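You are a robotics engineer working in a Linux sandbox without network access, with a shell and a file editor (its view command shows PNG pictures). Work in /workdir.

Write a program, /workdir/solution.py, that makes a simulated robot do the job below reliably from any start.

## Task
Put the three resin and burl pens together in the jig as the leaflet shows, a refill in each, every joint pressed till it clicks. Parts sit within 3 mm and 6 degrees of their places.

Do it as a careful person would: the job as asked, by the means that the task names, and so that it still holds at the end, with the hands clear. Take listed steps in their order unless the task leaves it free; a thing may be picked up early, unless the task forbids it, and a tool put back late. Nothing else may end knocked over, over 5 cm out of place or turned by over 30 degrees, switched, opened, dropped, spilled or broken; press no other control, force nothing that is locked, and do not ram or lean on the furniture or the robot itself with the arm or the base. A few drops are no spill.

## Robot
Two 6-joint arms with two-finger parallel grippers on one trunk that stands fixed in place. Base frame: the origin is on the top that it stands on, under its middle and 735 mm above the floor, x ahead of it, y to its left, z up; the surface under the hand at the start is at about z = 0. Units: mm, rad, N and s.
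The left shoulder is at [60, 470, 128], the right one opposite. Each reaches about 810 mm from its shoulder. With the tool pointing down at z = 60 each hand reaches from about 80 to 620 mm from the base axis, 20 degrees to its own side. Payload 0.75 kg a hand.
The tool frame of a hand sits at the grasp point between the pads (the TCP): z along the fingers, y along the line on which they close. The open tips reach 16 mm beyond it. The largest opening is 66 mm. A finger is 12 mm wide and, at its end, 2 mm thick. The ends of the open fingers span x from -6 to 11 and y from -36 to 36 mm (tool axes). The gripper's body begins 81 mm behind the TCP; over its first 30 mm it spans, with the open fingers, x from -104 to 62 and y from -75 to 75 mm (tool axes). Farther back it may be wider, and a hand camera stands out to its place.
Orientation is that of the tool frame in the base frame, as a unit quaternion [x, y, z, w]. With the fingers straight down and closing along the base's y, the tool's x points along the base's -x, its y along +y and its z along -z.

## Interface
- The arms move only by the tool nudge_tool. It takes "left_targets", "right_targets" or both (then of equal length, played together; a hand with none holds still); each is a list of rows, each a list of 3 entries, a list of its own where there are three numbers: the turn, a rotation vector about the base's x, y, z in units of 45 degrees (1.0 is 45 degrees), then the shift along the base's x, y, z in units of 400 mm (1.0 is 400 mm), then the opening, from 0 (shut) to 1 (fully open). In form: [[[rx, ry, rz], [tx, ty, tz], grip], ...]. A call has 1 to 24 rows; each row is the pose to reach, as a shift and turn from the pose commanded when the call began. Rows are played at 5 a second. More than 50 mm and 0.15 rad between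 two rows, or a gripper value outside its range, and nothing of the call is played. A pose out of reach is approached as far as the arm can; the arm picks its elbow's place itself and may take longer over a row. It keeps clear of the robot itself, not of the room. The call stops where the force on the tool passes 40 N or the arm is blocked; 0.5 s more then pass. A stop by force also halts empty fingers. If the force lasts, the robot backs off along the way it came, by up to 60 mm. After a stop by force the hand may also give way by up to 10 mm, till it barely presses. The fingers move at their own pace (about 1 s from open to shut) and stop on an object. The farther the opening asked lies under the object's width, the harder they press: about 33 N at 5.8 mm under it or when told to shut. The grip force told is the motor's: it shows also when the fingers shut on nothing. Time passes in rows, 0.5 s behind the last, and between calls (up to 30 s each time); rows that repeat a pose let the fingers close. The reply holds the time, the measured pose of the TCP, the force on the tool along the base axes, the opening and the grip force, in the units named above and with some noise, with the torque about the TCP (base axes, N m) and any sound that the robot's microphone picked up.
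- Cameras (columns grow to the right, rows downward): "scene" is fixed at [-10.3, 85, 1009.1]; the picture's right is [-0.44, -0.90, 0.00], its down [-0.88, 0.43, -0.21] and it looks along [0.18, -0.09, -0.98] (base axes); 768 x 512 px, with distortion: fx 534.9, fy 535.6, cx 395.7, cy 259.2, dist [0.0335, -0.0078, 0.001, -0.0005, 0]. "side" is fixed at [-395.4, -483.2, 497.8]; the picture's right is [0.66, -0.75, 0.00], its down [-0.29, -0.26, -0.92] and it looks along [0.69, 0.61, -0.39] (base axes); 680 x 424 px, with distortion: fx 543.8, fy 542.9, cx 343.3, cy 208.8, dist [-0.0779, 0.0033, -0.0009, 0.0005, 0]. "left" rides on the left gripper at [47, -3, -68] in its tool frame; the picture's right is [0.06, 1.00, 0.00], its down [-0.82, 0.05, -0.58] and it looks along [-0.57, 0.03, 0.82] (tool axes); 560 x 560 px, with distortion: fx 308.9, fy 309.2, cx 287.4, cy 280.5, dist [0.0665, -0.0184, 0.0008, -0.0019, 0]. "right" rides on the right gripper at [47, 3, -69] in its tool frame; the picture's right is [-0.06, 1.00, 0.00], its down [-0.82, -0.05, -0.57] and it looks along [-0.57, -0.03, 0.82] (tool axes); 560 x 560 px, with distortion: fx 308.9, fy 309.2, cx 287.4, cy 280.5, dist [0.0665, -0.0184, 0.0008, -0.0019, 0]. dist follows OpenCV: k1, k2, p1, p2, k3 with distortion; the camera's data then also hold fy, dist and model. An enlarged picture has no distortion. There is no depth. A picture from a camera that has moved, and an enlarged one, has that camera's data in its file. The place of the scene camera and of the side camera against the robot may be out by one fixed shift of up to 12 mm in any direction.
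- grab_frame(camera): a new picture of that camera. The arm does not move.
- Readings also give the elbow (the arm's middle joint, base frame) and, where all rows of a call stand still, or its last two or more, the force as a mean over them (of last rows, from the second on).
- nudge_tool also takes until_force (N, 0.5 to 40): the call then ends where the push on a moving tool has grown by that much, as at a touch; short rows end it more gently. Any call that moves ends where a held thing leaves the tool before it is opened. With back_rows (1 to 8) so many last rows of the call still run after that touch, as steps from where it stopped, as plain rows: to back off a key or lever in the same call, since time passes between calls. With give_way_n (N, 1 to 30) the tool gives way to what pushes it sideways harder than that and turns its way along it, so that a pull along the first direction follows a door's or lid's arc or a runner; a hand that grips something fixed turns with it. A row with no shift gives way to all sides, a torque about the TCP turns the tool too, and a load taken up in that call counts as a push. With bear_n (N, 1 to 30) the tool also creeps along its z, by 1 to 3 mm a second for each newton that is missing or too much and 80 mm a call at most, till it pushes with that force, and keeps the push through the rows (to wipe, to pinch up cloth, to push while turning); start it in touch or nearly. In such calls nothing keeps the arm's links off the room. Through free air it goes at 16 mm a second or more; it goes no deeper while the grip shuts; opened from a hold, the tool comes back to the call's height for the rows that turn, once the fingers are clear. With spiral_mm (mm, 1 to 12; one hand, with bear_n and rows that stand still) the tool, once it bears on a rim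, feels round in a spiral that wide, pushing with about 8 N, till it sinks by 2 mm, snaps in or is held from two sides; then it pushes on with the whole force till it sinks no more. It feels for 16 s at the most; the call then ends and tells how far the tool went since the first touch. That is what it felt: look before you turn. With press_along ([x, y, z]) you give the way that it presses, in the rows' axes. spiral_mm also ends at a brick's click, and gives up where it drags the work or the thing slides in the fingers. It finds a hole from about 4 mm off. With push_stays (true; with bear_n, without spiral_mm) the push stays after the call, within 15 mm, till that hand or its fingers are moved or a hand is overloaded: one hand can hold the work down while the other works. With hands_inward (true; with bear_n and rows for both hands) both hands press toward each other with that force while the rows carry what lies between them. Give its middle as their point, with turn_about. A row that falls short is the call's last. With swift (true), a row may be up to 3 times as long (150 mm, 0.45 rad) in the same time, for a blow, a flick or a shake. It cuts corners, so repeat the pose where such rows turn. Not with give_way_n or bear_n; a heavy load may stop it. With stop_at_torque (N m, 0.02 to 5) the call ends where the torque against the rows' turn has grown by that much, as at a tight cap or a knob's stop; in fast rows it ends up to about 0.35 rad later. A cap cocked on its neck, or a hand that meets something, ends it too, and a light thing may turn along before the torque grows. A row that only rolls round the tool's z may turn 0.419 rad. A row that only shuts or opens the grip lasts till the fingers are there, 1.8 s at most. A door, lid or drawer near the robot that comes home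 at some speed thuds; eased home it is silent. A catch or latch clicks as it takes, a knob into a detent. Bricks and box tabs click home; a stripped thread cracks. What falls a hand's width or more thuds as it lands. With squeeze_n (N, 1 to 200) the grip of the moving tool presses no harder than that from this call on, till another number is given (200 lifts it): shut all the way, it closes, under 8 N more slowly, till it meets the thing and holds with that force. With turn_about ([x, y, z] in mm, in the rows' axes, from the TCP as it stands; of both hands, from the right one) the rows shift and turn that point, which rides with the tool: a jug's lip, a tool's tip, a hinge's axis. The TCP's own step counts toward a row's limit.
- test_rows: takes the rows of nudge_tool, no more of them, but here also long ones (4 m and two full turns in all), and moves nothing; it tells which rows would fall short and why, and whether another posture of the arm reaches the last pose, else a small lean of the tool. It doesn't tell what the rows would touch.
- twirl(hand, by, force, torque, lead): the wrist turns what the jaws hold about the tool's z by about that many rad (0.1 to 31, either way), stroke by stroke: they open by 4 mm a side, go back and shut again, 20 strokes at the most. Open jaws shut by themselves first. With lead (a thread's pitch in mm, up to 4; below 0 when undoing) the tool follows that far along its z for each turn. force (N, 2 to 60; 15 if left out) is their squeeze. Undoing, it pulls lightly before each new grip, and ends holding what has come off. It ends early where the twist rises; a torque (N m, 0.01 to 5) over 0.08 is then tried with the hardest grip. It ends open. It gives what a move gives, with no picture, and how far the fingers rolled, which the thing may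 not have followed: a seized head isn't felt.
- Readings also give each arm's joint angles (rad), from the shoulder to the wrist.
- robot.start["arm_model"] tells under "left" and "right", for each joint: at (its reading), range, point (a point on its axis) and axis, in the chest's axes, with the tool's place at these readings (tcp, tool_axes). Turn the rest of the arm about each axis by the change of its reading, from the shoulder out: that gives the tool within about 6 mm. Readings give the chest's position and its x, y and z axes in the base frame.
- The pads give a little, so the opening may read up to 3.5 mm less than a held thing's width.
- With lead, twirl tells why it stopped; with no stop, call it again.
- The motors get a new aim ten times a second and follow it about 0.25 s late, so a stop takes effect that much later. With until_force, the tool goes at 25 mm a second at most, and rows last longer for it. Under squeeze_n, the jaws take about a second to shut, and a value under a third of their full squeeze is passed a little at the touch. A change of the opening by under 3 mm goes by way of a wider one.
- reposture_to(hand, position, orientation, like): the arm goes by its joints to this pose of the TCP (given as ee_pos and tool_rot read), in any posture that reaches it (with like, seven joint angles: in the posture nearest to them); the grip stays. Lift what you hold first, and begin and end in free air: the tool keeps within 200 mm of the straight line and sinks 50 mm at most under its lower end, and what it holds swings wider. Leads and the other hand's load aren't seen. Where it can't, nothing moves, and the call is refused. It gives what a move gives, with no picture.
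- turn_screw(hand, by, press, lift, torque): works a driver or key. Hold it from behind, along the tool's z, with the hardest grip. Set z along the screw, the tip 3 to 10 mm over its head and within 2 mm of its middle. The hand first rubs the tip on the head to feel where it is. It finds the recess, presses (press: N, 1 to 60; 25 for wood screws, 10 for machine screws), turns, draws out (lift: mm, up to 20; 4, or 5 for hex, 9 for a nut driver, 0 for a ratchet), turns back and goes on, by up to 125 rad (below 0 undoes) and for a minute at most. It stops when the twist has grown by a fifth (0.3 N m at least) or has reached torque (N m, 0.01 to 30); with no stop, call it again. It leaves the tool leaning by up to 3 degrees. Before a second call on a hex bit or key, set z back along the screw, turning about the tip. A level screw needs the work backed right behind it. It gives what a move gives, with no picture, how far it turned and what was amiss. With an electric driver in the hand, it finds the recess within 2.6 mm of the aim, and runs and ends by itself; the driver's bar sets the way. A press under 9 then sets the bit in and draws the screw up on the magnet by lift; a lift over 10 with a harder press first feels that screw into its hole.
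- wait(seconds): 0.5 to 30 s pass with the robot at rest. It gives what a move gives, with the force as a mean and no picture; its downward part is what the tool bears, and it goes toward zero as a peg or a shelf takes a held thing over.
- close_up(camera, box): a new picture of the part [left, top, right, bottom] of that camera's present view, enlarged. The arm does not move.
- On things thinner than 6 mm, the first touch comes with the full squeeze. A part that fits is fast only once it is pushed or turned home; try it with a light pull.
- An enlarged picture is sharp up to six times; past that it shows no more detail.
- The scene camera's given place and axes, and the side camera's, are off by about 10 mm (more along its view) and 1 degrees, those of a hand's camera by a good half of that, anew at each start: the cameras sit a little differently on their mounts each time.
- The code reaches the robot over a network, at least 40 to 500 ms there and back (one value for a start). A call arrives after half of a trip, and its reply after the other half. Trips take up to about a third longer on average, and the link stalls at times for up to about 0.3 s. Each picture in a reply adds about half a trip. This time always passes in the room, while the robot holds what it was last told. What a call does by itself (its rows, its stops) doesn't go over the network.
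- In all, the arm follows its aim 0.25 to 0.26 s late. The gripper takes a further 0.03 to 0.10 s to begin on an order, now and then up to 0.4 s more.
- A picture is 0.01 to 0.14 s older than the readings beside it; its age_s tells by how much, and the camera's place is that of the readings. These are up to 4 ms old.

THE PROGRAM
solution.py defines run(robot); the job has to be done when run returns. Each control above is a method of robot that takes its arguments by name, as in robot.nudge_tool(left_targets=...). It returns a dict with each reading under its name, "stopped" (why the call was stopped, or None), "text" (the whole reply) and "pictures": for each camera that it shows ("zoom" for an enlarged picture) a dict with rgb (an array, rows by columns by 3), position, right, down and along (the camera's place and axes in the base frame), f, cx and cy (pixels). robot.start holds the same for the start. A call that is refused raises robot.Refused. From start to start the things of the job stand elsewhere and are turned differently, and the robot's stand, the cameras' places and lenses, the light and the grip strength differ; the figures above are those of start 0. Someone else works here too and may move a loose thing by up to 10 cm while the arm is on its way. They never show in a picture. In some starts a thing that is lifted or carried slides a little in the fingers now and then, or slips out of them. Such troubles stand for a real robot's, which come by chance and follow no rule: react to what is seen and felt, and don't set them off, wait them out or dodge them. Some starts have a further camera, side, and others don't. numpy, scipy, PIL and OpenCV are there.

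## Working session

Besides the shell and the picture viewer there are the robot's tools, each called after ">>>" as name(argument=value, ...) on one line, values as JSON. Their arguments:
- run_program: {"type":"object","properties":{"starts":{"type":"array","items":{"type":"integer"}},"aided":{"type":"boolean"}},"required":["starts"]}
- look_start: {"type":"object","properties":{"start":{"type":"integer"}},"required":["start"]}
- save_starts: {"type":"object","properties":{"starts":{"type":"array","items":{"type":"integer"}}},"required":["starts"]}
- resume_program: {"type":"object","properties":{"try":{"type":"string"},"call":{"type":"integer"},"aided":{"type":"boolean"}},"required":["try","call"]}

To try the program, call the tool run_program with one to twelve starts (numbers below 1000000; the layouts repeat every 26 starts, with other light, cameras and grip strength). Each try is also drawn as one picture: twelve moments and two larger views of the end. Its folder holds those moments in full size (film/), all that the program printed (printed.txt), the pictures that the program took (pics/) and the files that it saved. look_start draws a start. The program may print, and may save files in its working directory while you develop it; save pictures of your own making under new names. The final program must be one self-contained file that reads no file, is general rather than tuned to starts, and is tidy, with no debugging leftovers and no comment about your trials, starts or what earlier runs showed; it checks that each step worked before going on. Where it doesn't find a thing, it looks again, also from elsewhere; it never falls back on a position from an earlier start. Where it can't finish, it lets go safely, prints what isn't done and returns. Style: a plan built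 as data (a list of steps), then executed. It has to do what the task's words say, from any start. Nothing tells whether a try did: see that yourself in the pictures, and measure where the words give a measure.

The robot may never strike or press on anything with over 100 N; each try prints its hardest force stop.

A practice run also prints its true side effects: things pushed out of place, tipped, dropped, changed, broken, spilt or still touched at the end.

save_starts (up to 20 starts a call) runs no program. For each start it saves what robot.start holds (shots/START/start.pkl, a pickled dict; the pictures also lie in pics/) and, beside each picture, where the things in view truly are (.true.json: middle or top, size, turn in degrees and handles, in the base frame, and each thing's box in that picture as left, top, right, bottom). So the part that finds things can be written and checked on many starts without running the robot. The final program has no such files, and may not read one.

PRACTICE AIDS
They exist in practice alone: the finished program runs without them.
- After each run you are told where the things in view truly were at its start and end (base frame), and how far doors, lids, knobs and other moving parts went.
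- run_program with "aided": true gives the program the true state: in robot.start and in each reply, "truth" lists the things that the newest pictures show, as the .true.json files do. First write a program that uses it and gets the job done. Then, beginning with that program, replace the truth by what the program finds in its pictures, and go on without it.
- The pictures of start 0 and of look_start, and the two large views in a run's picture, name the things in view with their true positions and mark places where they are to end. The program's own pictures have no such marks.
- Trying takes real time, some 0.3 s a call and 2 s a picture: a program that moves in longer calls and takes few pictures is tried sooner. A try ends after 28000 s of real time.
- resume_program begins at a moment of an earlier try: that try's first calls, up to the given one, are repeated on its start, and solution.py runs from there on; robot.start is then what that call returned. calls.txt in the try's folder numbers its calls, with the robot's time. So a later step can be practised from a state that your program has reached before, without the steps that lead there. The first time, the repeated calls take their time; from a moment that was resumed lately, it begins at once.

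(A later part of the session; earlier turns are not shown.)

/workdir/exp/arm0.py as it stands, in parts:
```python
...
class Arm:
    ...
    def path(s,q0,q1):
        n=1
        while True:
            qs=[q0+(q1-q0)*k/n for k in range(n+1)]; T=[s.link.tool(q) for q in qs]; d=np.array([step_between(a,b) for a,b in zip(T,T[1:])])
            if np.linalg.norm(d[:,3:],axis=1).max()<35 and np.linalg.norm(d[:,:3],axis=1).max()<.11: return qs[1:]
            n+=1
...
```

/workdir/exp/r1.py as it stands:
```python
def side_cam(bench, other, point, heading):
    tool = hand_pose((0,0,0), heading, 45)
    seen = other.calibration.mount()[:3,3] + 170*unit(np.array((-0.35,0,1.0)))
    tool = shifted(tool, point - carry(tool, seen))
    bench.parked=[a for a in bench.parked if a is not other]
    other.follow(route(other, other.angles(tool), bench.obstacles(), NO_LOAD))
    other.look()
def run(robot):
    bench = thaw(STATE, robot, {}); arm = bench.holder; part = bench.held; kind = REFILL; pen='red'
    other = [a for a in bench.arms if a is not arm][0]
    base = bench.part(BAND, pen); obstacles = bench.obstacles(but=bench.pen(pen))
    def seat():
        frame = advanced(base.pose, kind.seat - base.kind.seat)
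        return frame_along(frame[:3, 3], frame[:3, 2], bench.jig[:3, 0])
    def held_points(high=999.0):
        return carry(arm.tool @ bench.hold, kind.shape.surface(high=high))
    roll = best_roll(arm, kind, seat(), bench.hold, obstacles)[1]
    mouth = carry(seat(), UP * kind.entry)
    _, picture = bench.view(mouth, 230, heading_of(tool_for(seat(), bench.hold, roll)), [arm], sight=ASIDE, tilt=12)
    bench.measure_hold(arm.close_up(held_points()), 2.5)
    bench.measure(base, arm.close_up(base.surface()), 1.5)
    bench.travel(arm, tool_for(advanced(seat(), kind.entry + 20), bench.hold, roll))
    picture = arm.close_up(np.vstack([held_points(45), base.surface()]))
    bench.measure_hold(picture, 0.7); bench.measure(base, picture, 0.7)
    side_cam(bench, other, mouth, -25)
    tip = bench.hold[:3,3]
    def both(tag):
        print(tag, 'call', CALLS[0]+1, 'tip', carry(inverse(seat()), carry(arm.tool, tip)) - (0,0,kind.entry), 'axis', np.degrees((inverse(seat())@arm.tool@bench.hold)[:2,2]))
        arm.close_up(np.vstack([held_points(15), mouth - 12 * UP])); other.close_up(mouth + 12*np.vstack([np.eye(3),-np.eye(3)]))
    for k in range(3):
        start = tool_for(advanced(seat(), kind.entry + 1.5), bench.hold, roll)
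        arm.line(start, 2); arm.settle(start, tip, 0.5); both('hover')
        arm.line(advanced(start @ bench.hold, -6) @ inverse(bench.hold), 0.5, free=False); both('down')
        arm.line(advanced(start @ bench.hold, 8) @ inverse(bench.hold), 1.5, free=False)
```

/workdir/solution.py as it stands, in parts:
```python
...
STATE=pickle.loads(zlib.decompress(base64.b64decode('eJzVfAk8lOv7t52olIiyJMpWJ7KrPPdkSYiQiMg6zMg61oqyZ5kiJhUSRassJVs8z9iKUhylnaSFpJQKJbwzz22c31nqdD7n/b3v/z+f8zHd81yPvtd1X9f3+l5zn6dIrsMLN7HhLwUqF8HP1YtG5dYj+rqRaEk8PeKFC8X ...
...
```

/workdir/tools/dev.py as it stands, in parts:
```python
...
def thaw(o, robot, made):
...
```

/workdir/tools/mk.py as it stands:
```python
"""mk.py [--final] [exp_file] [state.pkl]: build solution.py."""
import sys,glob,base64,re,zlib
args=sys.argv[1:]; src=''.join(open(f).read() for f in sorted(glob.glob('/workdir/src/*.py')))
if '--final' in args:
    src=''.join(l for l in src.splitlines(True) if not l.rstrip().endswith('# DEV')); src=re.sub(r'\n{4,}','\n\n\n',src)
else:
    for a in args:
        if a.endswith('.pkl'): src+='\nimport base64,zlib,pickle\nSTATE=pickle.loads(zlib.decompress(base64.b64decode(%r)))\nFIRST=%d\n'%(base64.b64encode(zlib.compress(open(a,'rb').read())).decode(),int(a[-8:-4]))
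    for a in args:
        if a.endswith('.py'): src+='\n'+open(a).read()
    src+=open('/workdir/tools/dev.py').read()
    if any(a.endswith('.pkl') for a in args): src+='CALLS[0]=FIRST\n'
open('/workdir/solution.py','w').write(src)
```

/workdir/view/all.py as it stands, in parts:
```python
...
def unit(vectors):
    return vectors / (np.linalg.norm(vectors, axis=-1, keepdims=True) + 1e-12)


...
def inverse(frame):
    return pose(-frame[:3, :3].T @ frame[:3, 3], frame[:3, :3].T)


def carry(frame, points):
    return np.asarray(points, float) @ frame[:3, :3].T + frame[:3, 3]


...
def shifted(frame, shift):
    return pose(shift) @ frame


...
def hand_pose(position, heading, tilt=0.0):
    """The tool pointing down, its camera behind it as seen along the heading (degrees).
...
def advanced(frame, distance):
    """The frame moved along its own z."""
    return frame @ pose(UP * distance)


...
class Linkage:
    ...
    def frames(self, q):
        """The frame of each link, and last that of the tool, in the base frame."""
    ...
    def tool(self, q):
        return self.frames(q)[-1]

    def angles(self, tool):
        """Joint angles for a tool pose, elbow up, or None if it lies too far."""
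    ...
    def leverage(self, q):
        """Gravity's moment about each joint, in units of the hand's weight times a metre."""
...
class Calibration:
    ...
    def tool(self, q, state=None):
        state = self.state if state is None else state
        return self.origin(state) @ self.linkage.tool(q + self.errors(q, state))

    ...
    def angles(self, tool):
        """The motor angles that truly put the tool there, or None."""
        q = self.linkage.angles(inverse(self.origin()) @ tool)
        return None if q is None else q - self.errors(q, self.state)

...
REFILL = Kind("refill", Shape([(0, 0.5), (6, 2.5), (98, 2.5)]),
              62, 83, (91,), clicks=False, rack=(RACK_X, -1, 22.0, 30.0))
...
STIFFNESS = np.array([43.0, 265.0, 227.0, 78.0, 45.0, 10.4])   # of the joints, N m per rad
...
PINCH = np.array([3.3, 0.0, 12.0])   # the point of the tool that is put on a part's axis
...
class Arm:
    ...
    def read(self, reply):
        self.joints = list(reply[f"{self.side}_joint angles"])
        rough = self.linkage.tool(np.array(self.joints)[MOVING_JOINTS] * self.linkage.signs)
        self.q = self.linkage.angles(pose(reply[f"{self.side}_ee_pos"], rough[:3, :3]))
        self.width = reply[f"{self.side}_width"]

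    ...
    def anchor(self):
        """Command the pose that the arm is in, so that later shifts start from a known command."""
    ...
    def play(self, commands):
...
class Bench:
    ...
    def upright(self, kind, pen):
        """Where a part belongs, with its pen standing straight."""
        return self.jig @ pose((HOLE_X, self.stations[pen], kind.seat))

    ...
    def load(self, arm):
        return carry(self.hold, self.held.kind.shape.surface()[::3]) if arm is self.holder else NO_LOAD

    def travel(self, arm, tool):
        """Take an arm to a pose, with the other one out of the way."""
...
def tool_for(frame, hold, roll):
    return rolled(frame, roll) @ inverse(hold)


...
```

```bash
cd /workdir && cat > tools/mv.py <<'E'
import pickle,sys
sys.path.insert(0,'/workdir/tools')
from lib import *
np.set_printoptions(precision=1)
L=pickle.load(open(glob.glob('/workdir/runs/'+sys.argv[1]+'*/log.pkl')[0],'rb')); a,b=int(sys.argv[2]),int(sys.argv[3])
for e in L:
    if e['kind']=='move' and a<=e['call']<=b:
        t=e['text']; f=[l for l in t.split('\n') if l.startswith(e['hand']+'_ft_force')]
        ex=[x for x in t.split('\n') if not x.startswith(('time','left_','right_','chest','left joints','right joints'))]
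        print(e['call'],e['hand'][0],carry(e['tool'],PINCH),(e['cmd']-e['q'])*1e3,np.array2string(e['q'],precision=2),e['width'],f[0].split(':')[1],*ex)
E
python3 tools/mv.py 021 356 380; grep -v settle runs/021_start0/out.txt | cut -c1-160 | head -12; python3 tools/ov.py 021 371 372 375 376 401 402
```

```text
356 r [-78.4   0.3 279.6] [  1.9 -11.8 -12.7  -1.    0.1   5.6] [ 1.29  0.55  0.57 -0.02  1.79  0.07] 3.9  [-1.3, -1.9, -0.3]
360 r [-17.2   3.2 255.5] [  1.7 -15.9 -12.8  -2.1   5.9  -0.8] [ 1.17  0.64  0.48  0.    1.78 -0.03] 3.9  [2.5, 7.7, 3.8]
362 l [-47.7  46.5 198.2] [-32.9   1.9  -7.5   8.8  -1.4  13.8] [-1.47  0.01  1.8   0.83  1.05 -1.42] 12.9  [2.0, 4.7, 3.5]
363 l [-53.6  38.5 197.1] [-62.8  -1.2 -12.2   7.6  -1.9  43.1] [-1.49  0.02  1.8   0.85  1.03 -1.48] 12.9  [6.8, 4.7, 4.0]
365 r [-28.1   3.1 250.3] [-14.1   0.1   3.7 -11.7 -12.6  16.3] [ 1.19  0.56  0.65  0.01  1.67 -0.05] 3.9  [-6.2, -9.7, 3.2]
366 r [-27.9   3.  247.3] [-13.8   1.5   3.  -11.8 -15.3  26. ] [ 1.19  0.56  0.65  0.01  1.67 -0.06] 3.9  [-4.6, -10.1, 5.6]
367 r [-28.    2.6 246.1] [-12.8   3.   -0.1 -14.  -13.5  27.9] [ 1.19  0.56  0.66  0.02  1.67 -0.06] 3.9  [-6.9, -13.5, 3.8]
368 r [-28.2   1.7 245.3] [-12.6   7.9 -10.1 -14.1  -9.   28.1] [ 1.19  0.56  0.67  0.02  1.67 -0.06] 3.9  [-5.2, -13.0, 3.2]
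369 r [-26.5   2.6 245.8] [-11.    5.7  -7.  -12.   -6.7  27.8] [ 1.19  0.56  0.67  0.01  1.66 -0.06] 3.9  [-6.3, -14.8, 1.4]
370 r [-26.3   2.4 245.8] [-11.6   0.1   3.1  -9.3 -15.6  29.3] [ 1.19  0.56  0.66  0.01  1.67 -0.06] 3.9  [-4.4, -10.8, 4.8]
373 r [-27.7   1.9 244.3] [-11.2   8.2   2.7 -12.6 -13.7  25.7] [ 1.19  0.55  0.69  0.02  1.65 -0.06] 3.9  [-7.4, -16.5, 3.6]
374 r [-26.7   1.6 242.6] [-10.8   6.2   7.6 -11.6 -22.   24.6] [ 1.19  0.55  0.69  0.01  1.65 -0.06] 3.9  [-8.0, -21.3, 2.2]
377 r [-25.3   2.  246.4] [-10.3   2.3 -19.7  -7.6  -4.8  33.2] [ 1.19  0.59  0.61  0.01  1.71 -0.06] 3.9  [-7.0, -18.8, -2.7]
378 r [-25.8   1.7 245.2] [-10.1   3.6   1.   -9.7 -16.8  28.7] [ 1.18  0.56  0.66  0.01  1.67 -0.06] 3.9  [-7.1, -16.6, 1.1]
379 r [-25.6   1.8 243.6] [ -9.2   7.4  -3.1 -11.4 -15.9  29.7] [ 1.18  0.56  0.66  0.01  1.67 -0.06] 3.9  [-8.3, -20.7, 0.9]
380 r [-24.5   3.3 243.5] [ -7.5   7.3  -4.  -13.6  -6.6  28.3] [ 1.18  0.56  0.66  0.02  1.66 -0.06] 3.9  [-1.0, -2.3, 11.5]
   look 357 right 192/201 [ 0.   0.1 -0. ] [-0.3 -0.1  0.6]
   fit 358 held red refill 70/122 [-79.1   0.4 188.6] axis [-0.2 -0.5] change [-0.3 -0.3 -0. ] [-1.3 -0.3  1.3]
   fit 359 silver band 107/151 [-18.4   0.2 112.1] axis [-0.2 -0.1] moved [-0.7  0.7  0.1]
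   fit 361 held red refill 45/89 [-18.3   3.  164.6] axis [-0.2 -0.7] change [-0. -0. -0.] [0.  0.3 0.2]
   fit 361 silver band 101/156 [-18.5   0.  112.1] axis [-0.2 -0.3] moved [-0.  -0.3  0. ]
   look 364 left 214/248 [ 0.  -0.1  0.2] [ 0.5 -0.3 -0.3]
hover call 371 tip [-8.3  2.2 10.2] axis [-0.1 -0.7]
down call 375 tip [-9.   1.5  7. ] axis [ 0.  -0.8]
hover call 384 tip [-6.3  2.9  6.6] axis [ 0.1 -0.8]
down call 388 tip [-5.8  2.8  4.9] axis [-0.1 -1. ]
hover call 397 tip [-4.7  1.8  5.6] axis [ 0.3 -0.4]
down call 401 tip [-4.2  3.1  3.7] axis [-0.2 -1.2]
```

View /workdir/view/m.png

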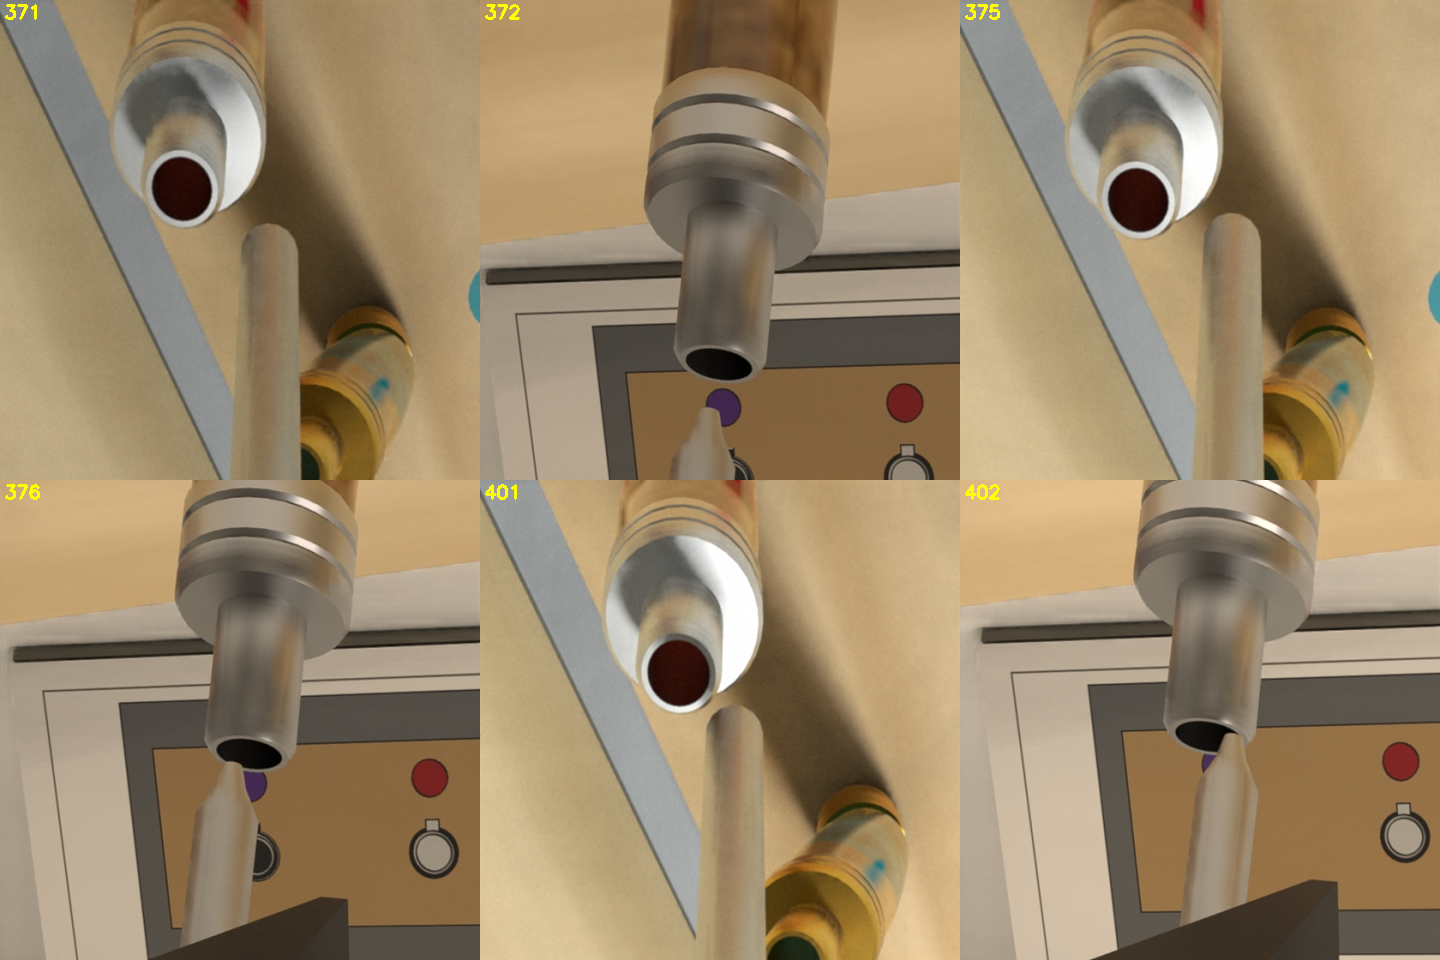

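```bash
cd /workdir && python3 - <<'E'
s=open('exp/r1.py').read()
s=s.replace("hand_pose((0,0,0), heading, 45)","hand_pose((0,0,0), heading, 40)").replace("170*unit(np.array((-0.35,0,1.0)))","290*unit(np.array((-0.5,0,1.0)))").replace("side_cam(bench, other, mouth, -25)","side_cam(bench, other, mouth, -45)")
s=s.replace("for k in range(3):\n        start = tool_for(advanced(seat(), kind.entry + 1.5), bench.hold, roll)","for k in range(4):\n        start = tool_for(advanced(seat(), kind.entry + 1.5), bench.hold, roll)")
open('exp/r1.py','w').write(s)
E
python3 tools/mk.py exp/r1.py runs/020_start0/state_0355.pkl
```

```text
(no output)
```

>>> resume_program(try="020_start0", call=355)

```text
start 0: the program ran to its end; ended at 734 s after 56 calls; force stops 0; side effects: pn refill red is still touched; picture: runs/022_start0/film.png
truly, at the start (base frame, mm): gold nib middle [217.0, 185.0, 41.0], turned -90.0 degrees; ink refill middle [363.0, -136.0, 71.0], turned -90.0 degrees; silver nib middle [217.0, 237.0, 41.0], turned -90.0 degrees; ink refill middle [364.0, -188.0, 71.0], turned -90.0 degrees; black nib middle [217.0, 289.0, 41.0], turned -90.0 degrees; ink refill middle [364.0, -239.0, 71.0], turned -90.0 degrees; long teal barrel middle [118.0, 171.0, 29.0], turned -33.0 degrees; gold band middle [363.0, 289.0, 38.0], turned -90.0 degrees; short teal barrel middle [410.0, -177.0, 39.0], turned 100.0 degrees; gold clip cap middle [215.0, -187.0, 46.0], turned -90.0 degrees; long red barrel middle [422.0, 290.0, 47.0], turned 25.0 degrees; silver band middle [363.0, 185.0, 38.0], turned -90.0 degrees; short red barrel middle [279.0, -313.0, 21.0], turned 137.0 degrees; silver clip cap middle [215.0, -239.0, 46.0], turned -90.0 degrees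; long purple barrel middle [167.0, 58.0, 29.0], turned -35.0 degrees; black band middle [363.0, 237.0, 38.0], turned -90.0 degrees
truly, at the end (base frame, mm): gold nib middle [271.0, 87.0, 49.0], turned -101.0 degrees; ink refill middle [372.0, 129.0, 21.0], turned -140.0 degrees; silver nib middle [271.0, 25.0, 49.0], turned -102.0 degrees; ink refill middle [270.0, 25.0, 205.0], turned -65.0 degrees; black nib middle [271.0, -37.0, 49.0], turned -116.0 degrees; ink refill middle [364.0, -239.0, 71.0], turned -90.0 degrees; long teal barrel middle [271.0, 77.0, 92.0], turned -27.0 degrees; gold band middle [273.0, 64.0, 129.0], turned -137.0 degrees; short teal barrel middle [410.0, -177.0, 39.0], turned 100.0 degrees; gold clip cap middle [215.0, -187.0, 46.0], turned -90.0 degrees; long red barrel middle [271.0, 25.0, 91.0], turned -15.0 degrees; silver band middle [271.0, 25.0, 129.0], turned -115.0 degrees; short red barrel middle [279.0, -313.0, 21.0], turned 137.0 degrees; silver clip cap middle [215.0, -239.0, 46.0], turned -90.0 degrees; long purple barrel middle [270.0, -35.0, 91.0], turned -53.0 degrees; black band middle [269.0, -33.0, 129.0], turned -114.0 degrees
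hover call 370 tip [ 0.3 -0.7  1.7] axis [-0.1  0.3]
down call 373 tip [-1.7 -1.  -9.3] axis [0.4 0.7]
hover call 382 tip [-0.2 -1.7  1.2] axis [0.  0.3]
down call 385 tip [-1.1 -1.2 -7. ] axis [0.2 0.5]
hover call 394 tip [-0.7 -1.9  1.3] axis [0.  0.3]
down call 397 tip [ 0.6  0.1 -6.5] axis [-0.1  0.2]
hover call 406 tip [ 0.1 -0.3  3.2] axis [-0.2 -0. ]
down call 409 tip [-0.5  0.7 -4.6] axis [ 0.  -0.1]
```

```bash
cd /workdir && python3 tools/mv.py 022 364 412 | cut -c1-150; python3 tools/ov.py 022 -s360 -c4 370 371 373 374 382 383 385 386 394 395 397 398
```

```text
364 r [-17.4   2.8 236.8] [  0.6 -19.5  -5.9  -1.    2.5  -3.2] [ 1.18  0.58  0.66  0.    1.66 -0.03] 3.9  [3.6, 7.9, 5.9]
365 r [-18.6   0.3 238.9] [  0.7 -14.6  -6.3  -1.9  -6.6   1.6] [ 1.18  0.58  0.66  0.    1.67 -0.03] 3.9  [-4.6, -12.1, -6.5]
366 r [-18.1   1.2 235.1] [  1.1 -19.5 -13.9  -2.3   0.8   1.9] [ 1.18  0.58  0.66  0.    1.67 -0.03] 3.9  [2.7, 5.1, 1.7]
367 r [-17.6   1.3 237.1] [ -0.  -17.4  -6.4   2.3  -1.8   0.8] [ 1.18  0.58  0.66 -0.    1.67 -0.03] 3.9  [3.3, 7.7, 4.4]
368 r [-17.7   1.1 236.7] [  1.3 -17.5  -9.8  -0.5  -1.    2.7] [ 1.18  0.58  0.66 -0.    1.67 -0.03] 3.9  [1.0, 0.4, -0.2]
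369 r [-17.7   1.  237.4] [  1.3 -16.8  -8.2  -0.3  -2.    1.8] [ 1.18  0.58  0.66 -0.    1.67 -0.03] 3.9  [0.7, -0.1, 1.5]
372 r [-19.    1.4 226.4] [  0.2 -23.8 -12.4  -4.2  -2.9   4. ] [ 1.18  0.57  0.71  0.01  1.64 -0.04] 3.9  [-3.5, -6.5, -4.7]
375 r [-18.5   1.3 246.1] [  0.2 -31.3  20.7  -1.9 -22.4   1. ] [ 1.18  0.61  0.57  0.    1.73 -0.04] 3.9  [-1.4, 1.0, 0.8]
376 r [-18.    2.6 231. ] [  0.1 -30.4  -5.7  -1.9  -2.9   0.3] [ 1.18  0.59  0.66  0.    1.67 -0.04] 3.9  [-0.2, 0.4, -2.2]
377 r [-18.    1.5 230.8] [  0.5 -31.  -10.4  -1.   -4.3   0.8] [ 1.18  0.58  0.67  0.    1.67 -0.04] 3.9  [1.6, 2.4, -0.8]
378 r [-17.1   2.9 232.2] [  0.4 -30.6  -8.    1.    2.3   0.6] [ 1.18  0.58  0.66 -0.    1.66 -0.04] 3.9  [6.6, 13.9, 5.8]
379 r [-18.8   0.6 233.5] [  0.1 -25.  -12.4  -1.9  -5.1   0.4] [ 1.18  0.58  0.67  0.    1.67 -0.04] 3.9  [-2.1, -6.2, -5.1]
380 r [-17.7   1.6 239.6] [  0.2 -21.4  -1.8   1.1  -3.2   0.4] [ 1.18  0.57  0.66 -0.    1.66 -0.04] 3.9  [2.8, 7.6, 4.3]
381 r [-18.1   0.2 236.9] [  0.6 -21.5  -7.4   1.   -6.3   0.9] [ 1.18  0.57  0.67 -0.    1.67 -0.04] 3.9  [-3.7, -8.5, -5.9]
384 r [-18.6   1.  228.6] [  0.2 -25.5  -8.   -2.   -5.9   0.1] [ 1.18  0.57  0.71  0.    1.64 -0.04] 3.9  [-2.8, -6.3, -5.0]
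387 r [-18.6   1.  247.2] [  0.4 -24.3   4.8  -1.9 -10.8   1.2] [ 1.18  0.6   0.59  0.    1.72 -0.04] 3.9  [2.3, 5.9, 3.4]
388 r [-17.8   2.6 232.9] [  0.1 -32.5  -1.9  -0.9  -4.    0.4] [ 1.18  0.59  0.66  0.    1.67 -0.04] 3.9  [5.5, 12.4, 6.3]
389 r [-17.8   1.9 233.1] [  0.6 -27.2 -14.7  -1.    4.3   0.9] [ 1.18  0.58  0.68  0.    1.66 -0.04] 3.9  [5.6, 12.6, 4.7]
390 r [-18.7   1.4 238. ] [ -0.2 -23.   -9.8  -1.8   0.7   0.1] [ 1.18  0.57  0.67  0.    1.66 -0.04] 3.9  [2.6, 7.1, 4.1]
391 r [-18.7  -0.2 237. ] [  1.4 -22.5 -13.3  -2.5  -4.    2.4] [ 1.18  0.57  0.67  0.    1.66 -0.04] 3.9  [-3.5, -6.8, -4.7]
392 r [-17.6   1.8 236.8] [  1.3 -24.3 -11.6  -1.9   5.6   2.1] [ 1.17  0.57  0.68  0.    1.65 -0.04] 3.9  [4.6, 11.8, 6.2]
393 r [-18.7   0.  237. ] [ -0.3 -26.6  -4.2   1.  -10.1   0.4] [ 1.18  0.57  0.67 -0.    1.67 -0.04] 3.9  [-1.4, -3.6, -4.2]
396 r [-17.4   1.7 229.2] [  0.7 -27.4 -10.6   0.9   2.3   0.6] [ 1.17  0.56  0.71  0.    1.63 -0.04] 3.9  [4.7, 9.8, 3.7]
399 r [-18.4   2.1 245. ] [ -0.3 -28.7  -2.3  -1.7  -2.6   0.5] [ 1.18  0.6   0.59  0.    1.71 -0.04] 3.9  [4.5, 12.4, 5.2]
400 r [-18.1   2.7 234.5] [ -0.1 -34.7   0.2  -1.9  -4.2   0.2] [ 1.18  0.58  0.66  0.    1.67 -0.04] 3.9  [5.6, 13.8, 6.5]
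401 r [-18.3   2.1 235. ] [ -0.  -32.9  -3.9  -1.9  -2.5   0.2] [ 1.18  0.58  0.66  0.    1.66 -0.04] 3.9  [6.8, 13.4, 6.1]
402 r [-18.4   0.  238.2] [  1.7 -26.   -4.   -2.4  -8.5   2.7] [ 1.17  0.58  0.66  0.    1.67 -0.04] 3.9  [-1.9, -6.8, -5.0]
403 r [-18.2  -0.  236.8] [  0.6 -29.7  -6.4   0.8  -7.4   1.3] [ 1.18  0.58  0.66 -0.    1.67 -0.04] 3.9  [1.4, 2.2, 0.6]
404 r [-18.1   0.6 237.2] [  0.9 -29.7  -3.7  -0.3  -6.2   1.4] [ 1.18  0.58  0.66 -0.    1.67 -0.04] 3.9  [2.2, 4.8, 1.3]
405 r [-18.    1.  238.9] [  0.9 -24.7  -8.   -0.6   0.2   1.5] [ 1.18  0.57  0.66 -0.    1.67 -0.04] 3.9  [3.0, 7.0, 3.6]
408 r [-18.4   2.  231.1] [ -0.1 -30.2  -4.   -1.9  -0.9  -0.2] [ 1.18  0.56  0.71  0.    1.63 -0.04] 3.9  [4.2, 10.3, 4.0]
411 r [-19.    0.  248.9] [  0.2 -23.3  -3.   -1.8  -6.7   2. ] [ 1.18  0.59  0.6   0.    1.71 -0.04] 3.9  [3.4, 7.9, 4.7]
```

View /workdir/view/m.png

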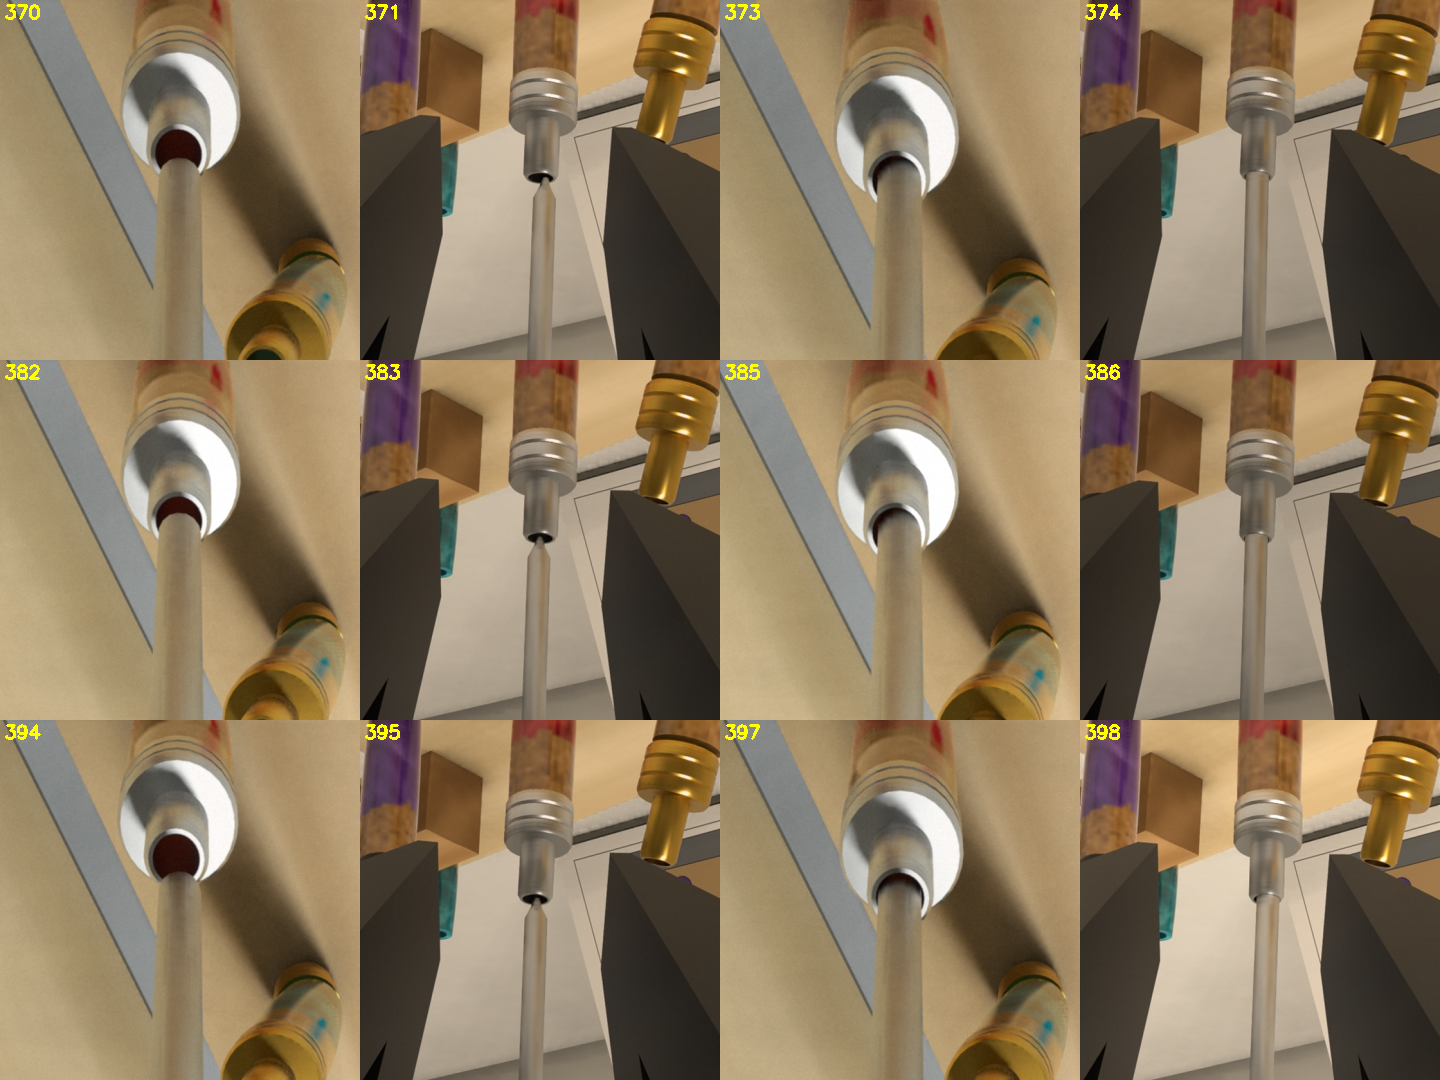

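```bash
cd /workdir && cat > tools/tq.py <<'E'
import pickle,sys
sys.path.insert(0,'/workdir/tools')
from lib import *
np.set_printoptions(precision=1)
def val(t,k): return np.array(json.loads([l for l in t.split('\n') if l.startswith(k+':')][0].split(':')[1]))
def torques(e):
    h=e['hand']; F=val(e['text'],h+'_ft_force'); M=val(e['text'],h+'_ft_torque'); fr=LINK[h].frames(e['q']); p=fr[-1][:3,3]
    return np.array([f[:3,2 if i in (0,3,5) else 1]@(M+np.cross(p-f[:3,3],F)/1000) for i,f in enumerate(fr)])
if __name__=='__main__':
    L=pickle.load(open(glob.glob('/workdir/runs/'+sys.argv[1]+'*/log.pkl')[0],'rb')); a,b=int(sys.argv[2]),int(sys.argv[3])
    for e in L:
        if e['kind']=='move' and a<=e['call']<=b:
            tau=torques(e); lev=LINK[e['hand']].leverage(e['q'])
            print(e['call'],e['hand'][0],round(carry(e['tool'],PINCH)[2],1),'cmd-q',(e['cmd']-e['q'])*1e3,'rest',(e['cmd']-e['q']+tau/STIFFNESS+5*lev/STIFFNESS)*1e3)
E
python3 tools/tq.py 022 356 412 | grep ' r '
```

```text
356 r 279.1 cmd-q [  1.8  -6.6 -23.9  -0.6   7.1   1.6] rest [ 8.9 16.7 -1.3  1.8 71.9 -0.2]
360 r 257.0 cmd-q [  2.1 -18.9  -1.5  -3.1  -2.    0.1] rest [  8.7  -4.1   1.3  -1.2 -29.9  -2.3]
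364 r 236.8 cmd-q [  0.6 -19.5  -5.9  -1.    2.5  -3.2] rest [ -2.1  -9.8  -8.3  -0.9 -35.8  -5.6]
365 r 238.9 cmd-q [  0.7 -14.6  -6.3  -1.9  -6.6   1.6] rest [-3.7  9.6 17.3 -2.2 56.4 -0.1]
366 r 235.1 cmd-q [  1.1 -19.5 -13.9  -2.3   0.8   1.9] rest [ -5.4  -2.6  -9.1  -3.1 -20.9   2. ]
367 r 237.1 cmd-q [ -0.  -17.4  -6.4   2.3  -1.8   0.8] rest [  0.4  -4.8  -6.6   2.9 -37.7  -3.8]
368 r 236.7 cmd-q [  1.3 -17.5  -9.8  -0.5  -1.    2.7] rest [-7.9  0.6 -0.6 -2.3 -1.7  0.9]
369 r 237.4 cmd-q [  1.3 -16.8  -8.2  -0.3  -2.    1.8] rest [-6.9 -2.1 -0.8 -1.4  0.4  1. ]
372 r 226.4 cmd-q [  0.2 -23.8 -12.4  -4.2  -2.9   4. ] rest [ 9.6 -0.2  7.  -1.9 34.5  4.9]
375 r 246.1 cmd-q [  0.2 -31.3  20.7  -1.9 -22.4   1. ] rest [ 21.2 -15.1  28.6   2.8 -21.7   2.9]
376 r 231.0 cmd-q [  0.1 -30.4  -5.7  -1.9  -2.9   0.3] rest [ 3.9 -8.7  6.2 -0.  -1.5  4.2]
377 r 230.8 cmd-q [  0.5 -31.  -10.4  -1.   -4.3   0.8] rest [ -6.7 -10.3  -0.8  -2.3 -11.1   2. ]
378 r 232.2 cmd-q [  0.4 -30.6  -8.    1.    2.3   0.6] rest [ -9.2 -17.9 -13.4  -0.2 -65.1   2.7]
379 r 233.5 cmd-q [  0.1 -25.  -12.4  -1.9  -5.1   0.4] rest [-5.  -0.2  7.  -1.9 30.4  0.5]
380 r 239.6 cmd-q [  0.2 -21.4  -1.8   1.1  -3.2   0.4] rest [  6.1  -8.8  -1.9   2.8 -38.3  -5. ]
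381 r 236.9 cmd-q [  0.6 -21.5  -7.4   1.   -6.3   0.9] rest [ 2.8  3.3 13.9  2.3 40.2  0.6]
384 r 228.6 cmd-q [  0.2 -25.5  -8.   -2.   -5.9   0.1] rest [ 2.6 -1.1 11.7 -0.7 30.5  0.8]
387 r 247.2 cmd-q [  0.4 -24.3   4.8  -1.9 -10.8   1.2] rest [  2.4 -10.4   7.2  -0.9 -37.    1.3]
388 r 232.9 cmd-q [  0.1 -32.5  -1.9  -0.9  -4.    0.4] rest [ -4.3 -21.7  -7.4  -1.4 -65.    2.8]
389 r 233.1 cmd-q [  0.6 -27.2 -14.7  -1.    4.3   0.9] rest [ -2.9 -13.  -18.1  -0.8 -55.8   0.7]
390 r 238.0 cmd-q [ -0.2 -23.   -9.8  -1.8   0.7   0.1] rest [  4.2 -10.6  -9.8  -0.8 -33.9  -0.4]
391 r 237.0 cmd-q [  1.4 -22.5 -13.3  -2.5  -4.    2.4] rest [ 9.6  0.7  5.8  0.1 34.9  2.4]
392 r 236.8 cmd-q [  1.3 -24.3 -11.6  -1.9   5.6   2.1] rest [  4.9 -13.3 -16.2  -0.4 -49.7   4.4]
393 r 237.0 cmd-q [ -0.3 -26.6  -4.2   1.  -10.1   0.4] rest [-0.8 -2.7 12.6  1.4 11.9 -1.5]
396 r 229.2 cmd-q [  0.7 -27.4 -10.6   0.9   2.3   0.6] rest [ -5.4 -12.6 -11.4   0.6 -43.8  -1.3]
399 r 245.0 cmd-q [ -0.3 -28.7  -2.3  -1.7  -2.6   0.5] rest [  7.8 -15.   -5.   -0.7 -59.6  -2.4]
400 r 234.5 cmd-q [ -0.1 -34.7   0.2  -1.9  -4.2   0.2] rest [  1.7 -23.4  -5.8  -0.8 -69.7   0.4]
401 r 235.0 cmd-q [ -0.  -32.9  -3.9  -1.9  -2.5   0.2] rest [-14.6 -20.8  -9.5  -4.  -68.6   2.7]
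402 r 238.2 cmd-q [  1.7 -26.   -4.   -2.4  -8.5   2.7] rest [-8.3 -2.  15.  -3.9 27.3  0.1]
403 r 236.8 cmd-q [  0.6 -29.7  -6.4   0.8  -7.4   1.3] rest [ -4.5 -12.1   1.3   0.7 -14.9   1.1]
404 r 237.2 cmd-q [  0.9 -29.7  -3.7  -0.3  -6.2   1.4] rest [ -0.6 -12.1   1.9  -0.4 -25.4  -0.9]
405 r 238.9 cmd-q [  0.9 -24.7  -8.   -0.6   0.2   1.5] rest [  0.2 -10.9  -6.7  -0.9 -31.7   0.4]
408 r 231.1 cmd-q [ -0.1 -30.2  -4.   -1.9  -0.9  -0.2] rest [  1.3 -15.7  -5.1  -0.4 -47.6   0.2]
411 r 248.9 cmd-q [  0.2 -23.3  -3.   -1.8  -6.7   2. ] rest [ -1.4 -10.9  -3.4  -1.5 -44.4   4.2]
```

```bash
cd /workdir && cat > exp/r2.py <<'E'
def run(robot):
    bench = thaw(STATE, robot, {}); arm = bench.holder; part = bench.held; kind = REFILL; pen='red'
    print('gains', arm.servo.gains*1e3)
    seat = shifted(bench.upright(kind, pen), (35,-10,0)); roll = 70
    def at(z): return arm.calibration.angles(tool_for(advanced(seat, kind.entry + z), bench.hold, roll))
    bench.travel(arm, tool_for(advanced(seat, kind.entry + 20), bench.hold, roll))
    lead = arm.lead(at(10)); print('lead', lead*1e3)
    z = 20
    def go(to, pace):
        nonlocal z
        zs = np.linspace(z, to, max(2, round(abs(to-z)/pace)+1))[1:]; z = to
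        arm.play([at(h)+lead for h in zs] + [at(to)+lead]*2)
        print('go', to, pace, (arm.command-arm.q)*1e3, np.round(arm.q,2), 'z', round(carry(inverse(seat), (arm.tool@bench.hold)[:3,3])[2]-kind.entry,1))
    for pace in (2, 2, 0.7, 5):
        go(-20, pace); go(25, pace)
    arm.command = None; arm.anchor(); print('anchored')
    for pace in (2, 2):
        go(-20, pace); go(25, pace)
    for to in (20,15,10,5,0,5,10,15,20,15,10): go(to, 2)
E
python3 tools/mk.py exp/r2.py runs/020_start0/state_0355.pkl
```

```text
(no output)
```

>>> resume_program(try="020_start0", call=355)

```text
start 0: the program ran to its end; ended at 645 s after 2 calls; force stops 0; side effects: pn refill red is still touched; picture: runs/023_start0/film.png
truly, at the start (base frame, mm): gold nib middle [217.0, 185.0, 41.0], turned -90.0 degrees; ink refill middle [363.0, -136.0, 71.0], turned -90.0 degrees; silver nib middle [217.0, 237.0, 41.0], turned -90.0 degrees; ink refill middle [364.0, -188.0, 71.0], turned -90.0 degrees; black nib middle [217.0, 289.0, 41.0], turned -90.0 degrees; ink refill middle [364.0, -239.0, 71.0], turned -90.0 degrees; long teal barrel middle [118.0, 171.0, 29.0], turned -33.0 degrees; gold band middle [363.0, 289.0, 38.0], turned -90.0 degrees; short teal barrel middle [410.0, -177.0, 39.0], turned 100.0 degrees; gold clip cap middle [215.0, -187.0, 46.0], turned -90.0 degrees; long red barrel middle [422.0, 290.0, 47.0], turned 25.0 degrees; silver band middle [363.0, 185.0, 38.0], turned -90.0 degrees; short red barrel middle [279.0, -313.0, 21.0], turned 137.0 degrees; silver clip cap middle [215.0, -239.0, 46.0], turned -90.0 degrees; long purple barrel middle [167.0, 58.0, 29.0], turned -35.0 degrees; black band middle [363.0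, 237.0, 38.0], turned -90.0 degrees
truly, at the end (base frame, mm): gold nib middle [271.0, 87.0, 49.0], turned -103.0 degrees; ink refill middle [372.0, 129.0, 21.0], turned -140.0 degrees; silver nib middle [271.0, 25.0, 49.0], turned -102.0 degrees; ink refill middle [307.0, 17.0, 165.0], turned -65.0 degrees; black nib middle [271.0, -37.0, 49.0], turned -116.0 degrees; ink refill middle [364.0, -239.0, 71.0], turned -90.0 degrees; long teal barrel middle [271.0, 76.0, 92.0], turned -29.0 degrees; gold band middle [272.0, 63.0, 129.0], turned -138.0 degrees; short teal barrel middle [410.0, -177.0, 39.0], turned 100.0 degrees; gold clip cap middle [215.0, -187.0, 46.0], turned -90.0 degrees; long red barrel middle [271.0, 25.0, 91.0], turned -15.0 degrees; silver band middle [271.0, 25.0, 129.0], turned -115.0 degrees; short red barrel middle [279.0, -313.0, 21.0], turned 137.0 degrees; silver clip cap middle [215.0, -239.0, 46.0], turned -90.0 degrees; long purple barrel middle [270.0, -35.0, 91.0], turned -53.0 degrees; black band middle [269.0, -33.0, 129.0], turned -114.0 degrees
gains [[-116.3    0.1    4.9]
lead [  0.5 -14.  -13.2  -1.5  -1.6   2.6]
go -20 2 [  1.3 -35.1  -3.   -3.9  -2.7  -6.7] [ 1.1  0.6  0.7  0.   1.6 -0.1] z -28.1
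Traceback (most recent call last):
TypeError: unsupported operand type(s) for +: 'NoneType' and 'float'
```

```bash
cd /workdir && cat runs/023_start0/out.txt
```

```text
gains [[-116.3    0.1    4.9]
 [ -17.5   -1.5    7.9]
 [ -21.5   -1.4    8.1]
 [ -63.3   -1.1    1.7]
 [ -94.7   -1.3    2.5]
 [-480.8    2.7    2. ]]
lead [  0.5 -14.  -13.2  -1.5  -1.6   2.6]
go -20 2 [  1.3 -35.1  -3.   -3.9  -2.7  -6.7] [ 1.1  0.6  0.7  0.   1.6 -0.1] z -28.1
Traceback (most recent call last):
  File "solution.py", line 1916, in run
    try: _run(Counted(robot))
         ~~~~^^^^^^^^^^^^^^^^
  File "solution.py", line 1847, in run
    go(-20, pace); go(25, pace)
                   ~~^^^^^^^^^^
  File "solution.py", line 1844, in go
    arm.play([at(h)+lead for h in zs] + [at(to)+lead]*2)
              ~~~~~^~~~~
TypeError: unsupported operand type(s) for +: 'NoneType' and 'float'
```

```bash
cd /workdir && sed -i 's/(35,-10,0)/(-30,0,0)/' exp/r2.py && python3 tools/mk.py exp/r2.py runs/020_start0/state_0355.pkl
```

```text
(no output)
```

>>> resume_program(try="020_start0", call=355)

```text
start 0: the program ran to its end; ended at 737 s after 29 calls; force stops 0; side effects: pn refill red is still touched; picture: runs/024_start0/film.png
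truly, at the start (base frame, mm): gold nib middle [217.0, 185.0, 41.0], turned -90.0 degrees; ink refill middle [363.0, -136.0, 71.0], turned -90.0 degrees; silver nib middle [217.0, 237.0, 41.0], turned -90.0 degrees; ink refill middle [364.0, -188.0, 71.0], turned -90.0 degrees; black nib middle [217.0, 289.0, 41.0], turned -90.0 degrees; ink refill middle [364.0, -239.0, 71.0], turned -90.0 degrees; long teal barrel middle [118.0, 171.0, 29.0], turned -33.0 degrees; gold band middle [363.0, 289.0, 38.0], turned -90.0 degrees; short teal barrel middle [410.0, -177.0, 39.0], turned 100.0 degrees; gold clip cap middle [215.0, -187.0, 46.0], turned -90.0 degrees; long red barrel middle [422.0, 290.0, 47.0], turned 25.0 degrees; silver band middle [363.0, 185.0, 38.0], turned -90.0 degrees; short red barrel middle [279.0, -313.0, 21.0], turned 137.0 degrees; silver clip cap middle [215.0, -239.0, 46.0], turned -90.0 degrees; long purple barrel middle [167.0, 58.0, 29.0], turned -35.0 degrees; black band middle [363.0, 237.0, 38.0], turned -90.0 degrees
truly, at the end (base frame, mm): gold nib middle [271.0, 87.0, 49.0], turned -103.0 degrees; ink refill middle [372.0, 129.0, 21.0], turned -140.0 degrees; silver nib middle [271.0, 25.0, 49.0], turned -102.0 degrees; ink refill middle [242.0, 28.0, 196.0], turned -65.0 degrees; black nib middle [271.0, -37.0, 49.0], turned -116.0 degrees; ink refill middle [364.0, -239.0, 71.0], turned -90.0 degrees; long teal barrel middle [271.0, 76.0, 92.0], turned -29.0 degrees; gold band middle [272.0, 63.0, 129.0], turned -138.0 degrees; short teal barrel middle [410.0, -177.0, 39.0], turned 100.0 degrees; gold clip cap middle [215.0, -187.0, 46.0], turned -90.0 degrees; long red barrel middle [271.0, 25.0, 91.0], turned -15.0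 degrees; silver band middle [271.0, 25.0, 129.0], turned -115.0 degrees; short red barrel middle [279.0, -313.0, 21.0], turned 137.0 degrees; silver clip cap middle [215.0, -239.0, 46.0], turned -90.0 degrees; long purple barrel middle [270.0, -35.0, 91.0], turned -53.0 degrees; black band middle [269.0, -33.0, 129.0], turned -114.0 degrees
go 25 2 [  0.8  -2.3 -30.4   0.4   7.5   1.2] [ 1.2  0.6  0.6 -0.   1.7  0. ] z 26.1
go 20 2 [  0.7 -17.   -4.1   0.5  -1.1   1.2] [ 1.2  0.5  0.7 -0.   1.7  0. ] z 21.4
go 15 2 [  0.4 -30.1  -4.4   0.6  -1.7   0.9] [ 1.2  0.6  0.7 -0.   1.7  0. ] z 9.3
go 10 2 [  0.5 -30.9 -10.7   0.5   0.4  -0.9] [ 1.2  0.5  0.7 -0.   1.6  0. ] z 2.0
go 5 2 [  0.4 -35.1  -2.2   0.6  -4.   -0.9] [ 1.2  0.5  0.8 -0.   1.6  0. ] z -2.6
go 0 2 [  0.7 -33.8  -3.5   0.5  -2.9  -0.6] [ 1.2  0.5  0.8 -0.   1.6  0. ] z -7.3
go 5 2 [  0.4 -25.  -17.2   0.6   1.   -0.9] [ 1.2  0.5  0.8 -0.   1.6  0. ] z -2.0
go 10 2 [  0.5 -17.4 -20.4   0.6   0.6  -0.8] [ 1.2  0.5  0.7 -0.   1.6  0. ] z 6.0
go 15 2 [  0.5  -8.5 -17.5   0.6  -1.2  -0.9] [ 1.2  0.5  0.7 -0.   1.7  0. ] z 16.5
go 20 2 [  0.5 -10.7 -12.7   0.5  -1.8  -1. ] [ 1.2  0.5  0.7 -0.   1.7  0. ] z 21.9
go 15 2 [  0.4 -23.7  -5.9   0.6  -2.7  -1. ] [ 1.2  0.5  0.7 -0.   1.7  0. ] z 12.2
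go 10 2 [  0.6 -35.   -0.5   0.5  -3.7  -0.7] [ 1.2  0.5  0.7 -0.   1.7  0. ] z 3.0
```

```bash
cd /workdir && tail -n +7 runs/024_start0/out.txt
```

```text
lead [  0.6 -16.   -9.6  -1.3  -4.2   2.5]
go -20 2 [  2.2 -41.   11.3  -1.8 -11.5   3.2] [ 1.2  0.5  0.9 -0.   1.5  0. ] z -26.5
go 25 2 [  1.1 -11.5 -14.    0.4   0.3   1.4] [ 1.2  0.6  0.6 -0.   1.7  0. ] z 26.2
go -20 2 [  1.  -35.6  -0.9   0.4  -3.7   2. ] [ 1.2  0.5  0.9 -0.   1.5  0. ] z -27.4
go 25 2 [  1.7 -12.7 -11.8   0.2  -2.6   2. ] [ 1.2  0.6  0.6 -0.   1.7  0. ] z 26.1
go -20 0.7 [  1.4 -35.3   2.4   0.4  -8.4   2.4] [ 1.2  0.5  0.9 -0.   1.5  0. ] z -26.3
go 25 0.7 [  1.  -12.2  -8.7   0.4  -6.3   1.4] [ 1.2  0.6  0.6 -0.   1.7  0. ] z 27.2
go -20 5 [  0.7 -36.2  -0.1   0.5  -4.9   1.6] [ 1.2  0.5  0.9 -0.   1.5  0. ] z -27.5
go 25 5 [  0.8 -11.4 -12.8   0.5  -3.1   1.3] [ 1.2  0.6  0.6 -0.   1.7  0. ] z 26.5
anchored
go -20 2 [  1.1 -35.   -2.2   0.4  -4.1   2. ] [ 1.2  0.5  0.9 -0.   1.5  0. ] z -27.5
go 25 2 [  0.8  -9.5 -15.6   0.5  -0.1   1.1] [ 1.2  0.6  0.6 -0.   1.7  0. ] z 26.7
go -20 2 [  0.5 -36.8   1.7   0.5  -7.1   1.5] [ 1.2  0.5  0.9 -0.   1.5  0. ] z -27.3
go 25 2 [  0.8  -2.3 -30.4   0.4   7.5   1.2] [ 1.2  0.6  0.6 -0.   1.7  0. ] z 26.1
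go 20 2 [  0.7 -17.   -4.1   0.5  -1.1   1.2] [ 1.2  0.5  0.7 -0.   1.7  0. ] z 21.4
go 15 2 [  0.4 -30.1  -4.4   0.6  -1.7   0.9] [ 1.2  0.6  0.7 -0.   1.7  0. ] z 9.3
go 10 2 [  0.5 -30.9 -10.7   0.5   0.4  -0.9] [ 1.2  0.5  0.7 -0.   1.6  0. ] z 2.0
go 5 2 [  0.4 -35.1  -2.2   0.6  -4.   -0.9] [ 1.2  0.5  0.8 -0.   1.6  0. ] z -2.6
go 0 2 [  0.7 -33.8  -3.5   0.5  -2.9  -0.6] [ 1.2  0.5  0.8 -0.   1.6  0. ] z -7.3
go 5 2 [  0.4 -25.  -17.2   0.6   1.   -0.9] [ 1.2  0.5  0.8 -0.   1.6  0. ] z -2.0
go 10 2 [  0.5 -17.4 -20.4   0.6   0.6  -0.8] [ 1.2  0.5  0.7 -0.   1.6  0. ] z 6.0
go 15 2 [  0.5  -8.5 -17.5   0.6  -1.2  -0.9] [ 1.2  0.5  0.7 -0.   1.7  0. ] z 16.5
go 20 2 [  0.5 -10.7 -12.7   0.5  -1.8  -1. ] [ 1.2  0.5  0.7 -0.   1.7  0. ] z 21.9
go 15 2 [  0.4 -23.7  -5.9   0.6  -2.7  -1. ] [ 1.2  0.5  0.7 -0.   1.7  0. ] z 12.2
go 10 2 [  0.6 -35.   -0.5   0.5  -3.7  -0.7] [ 1.2  0.5  0.7 -0.   1.7  0. ] z 3.0
```

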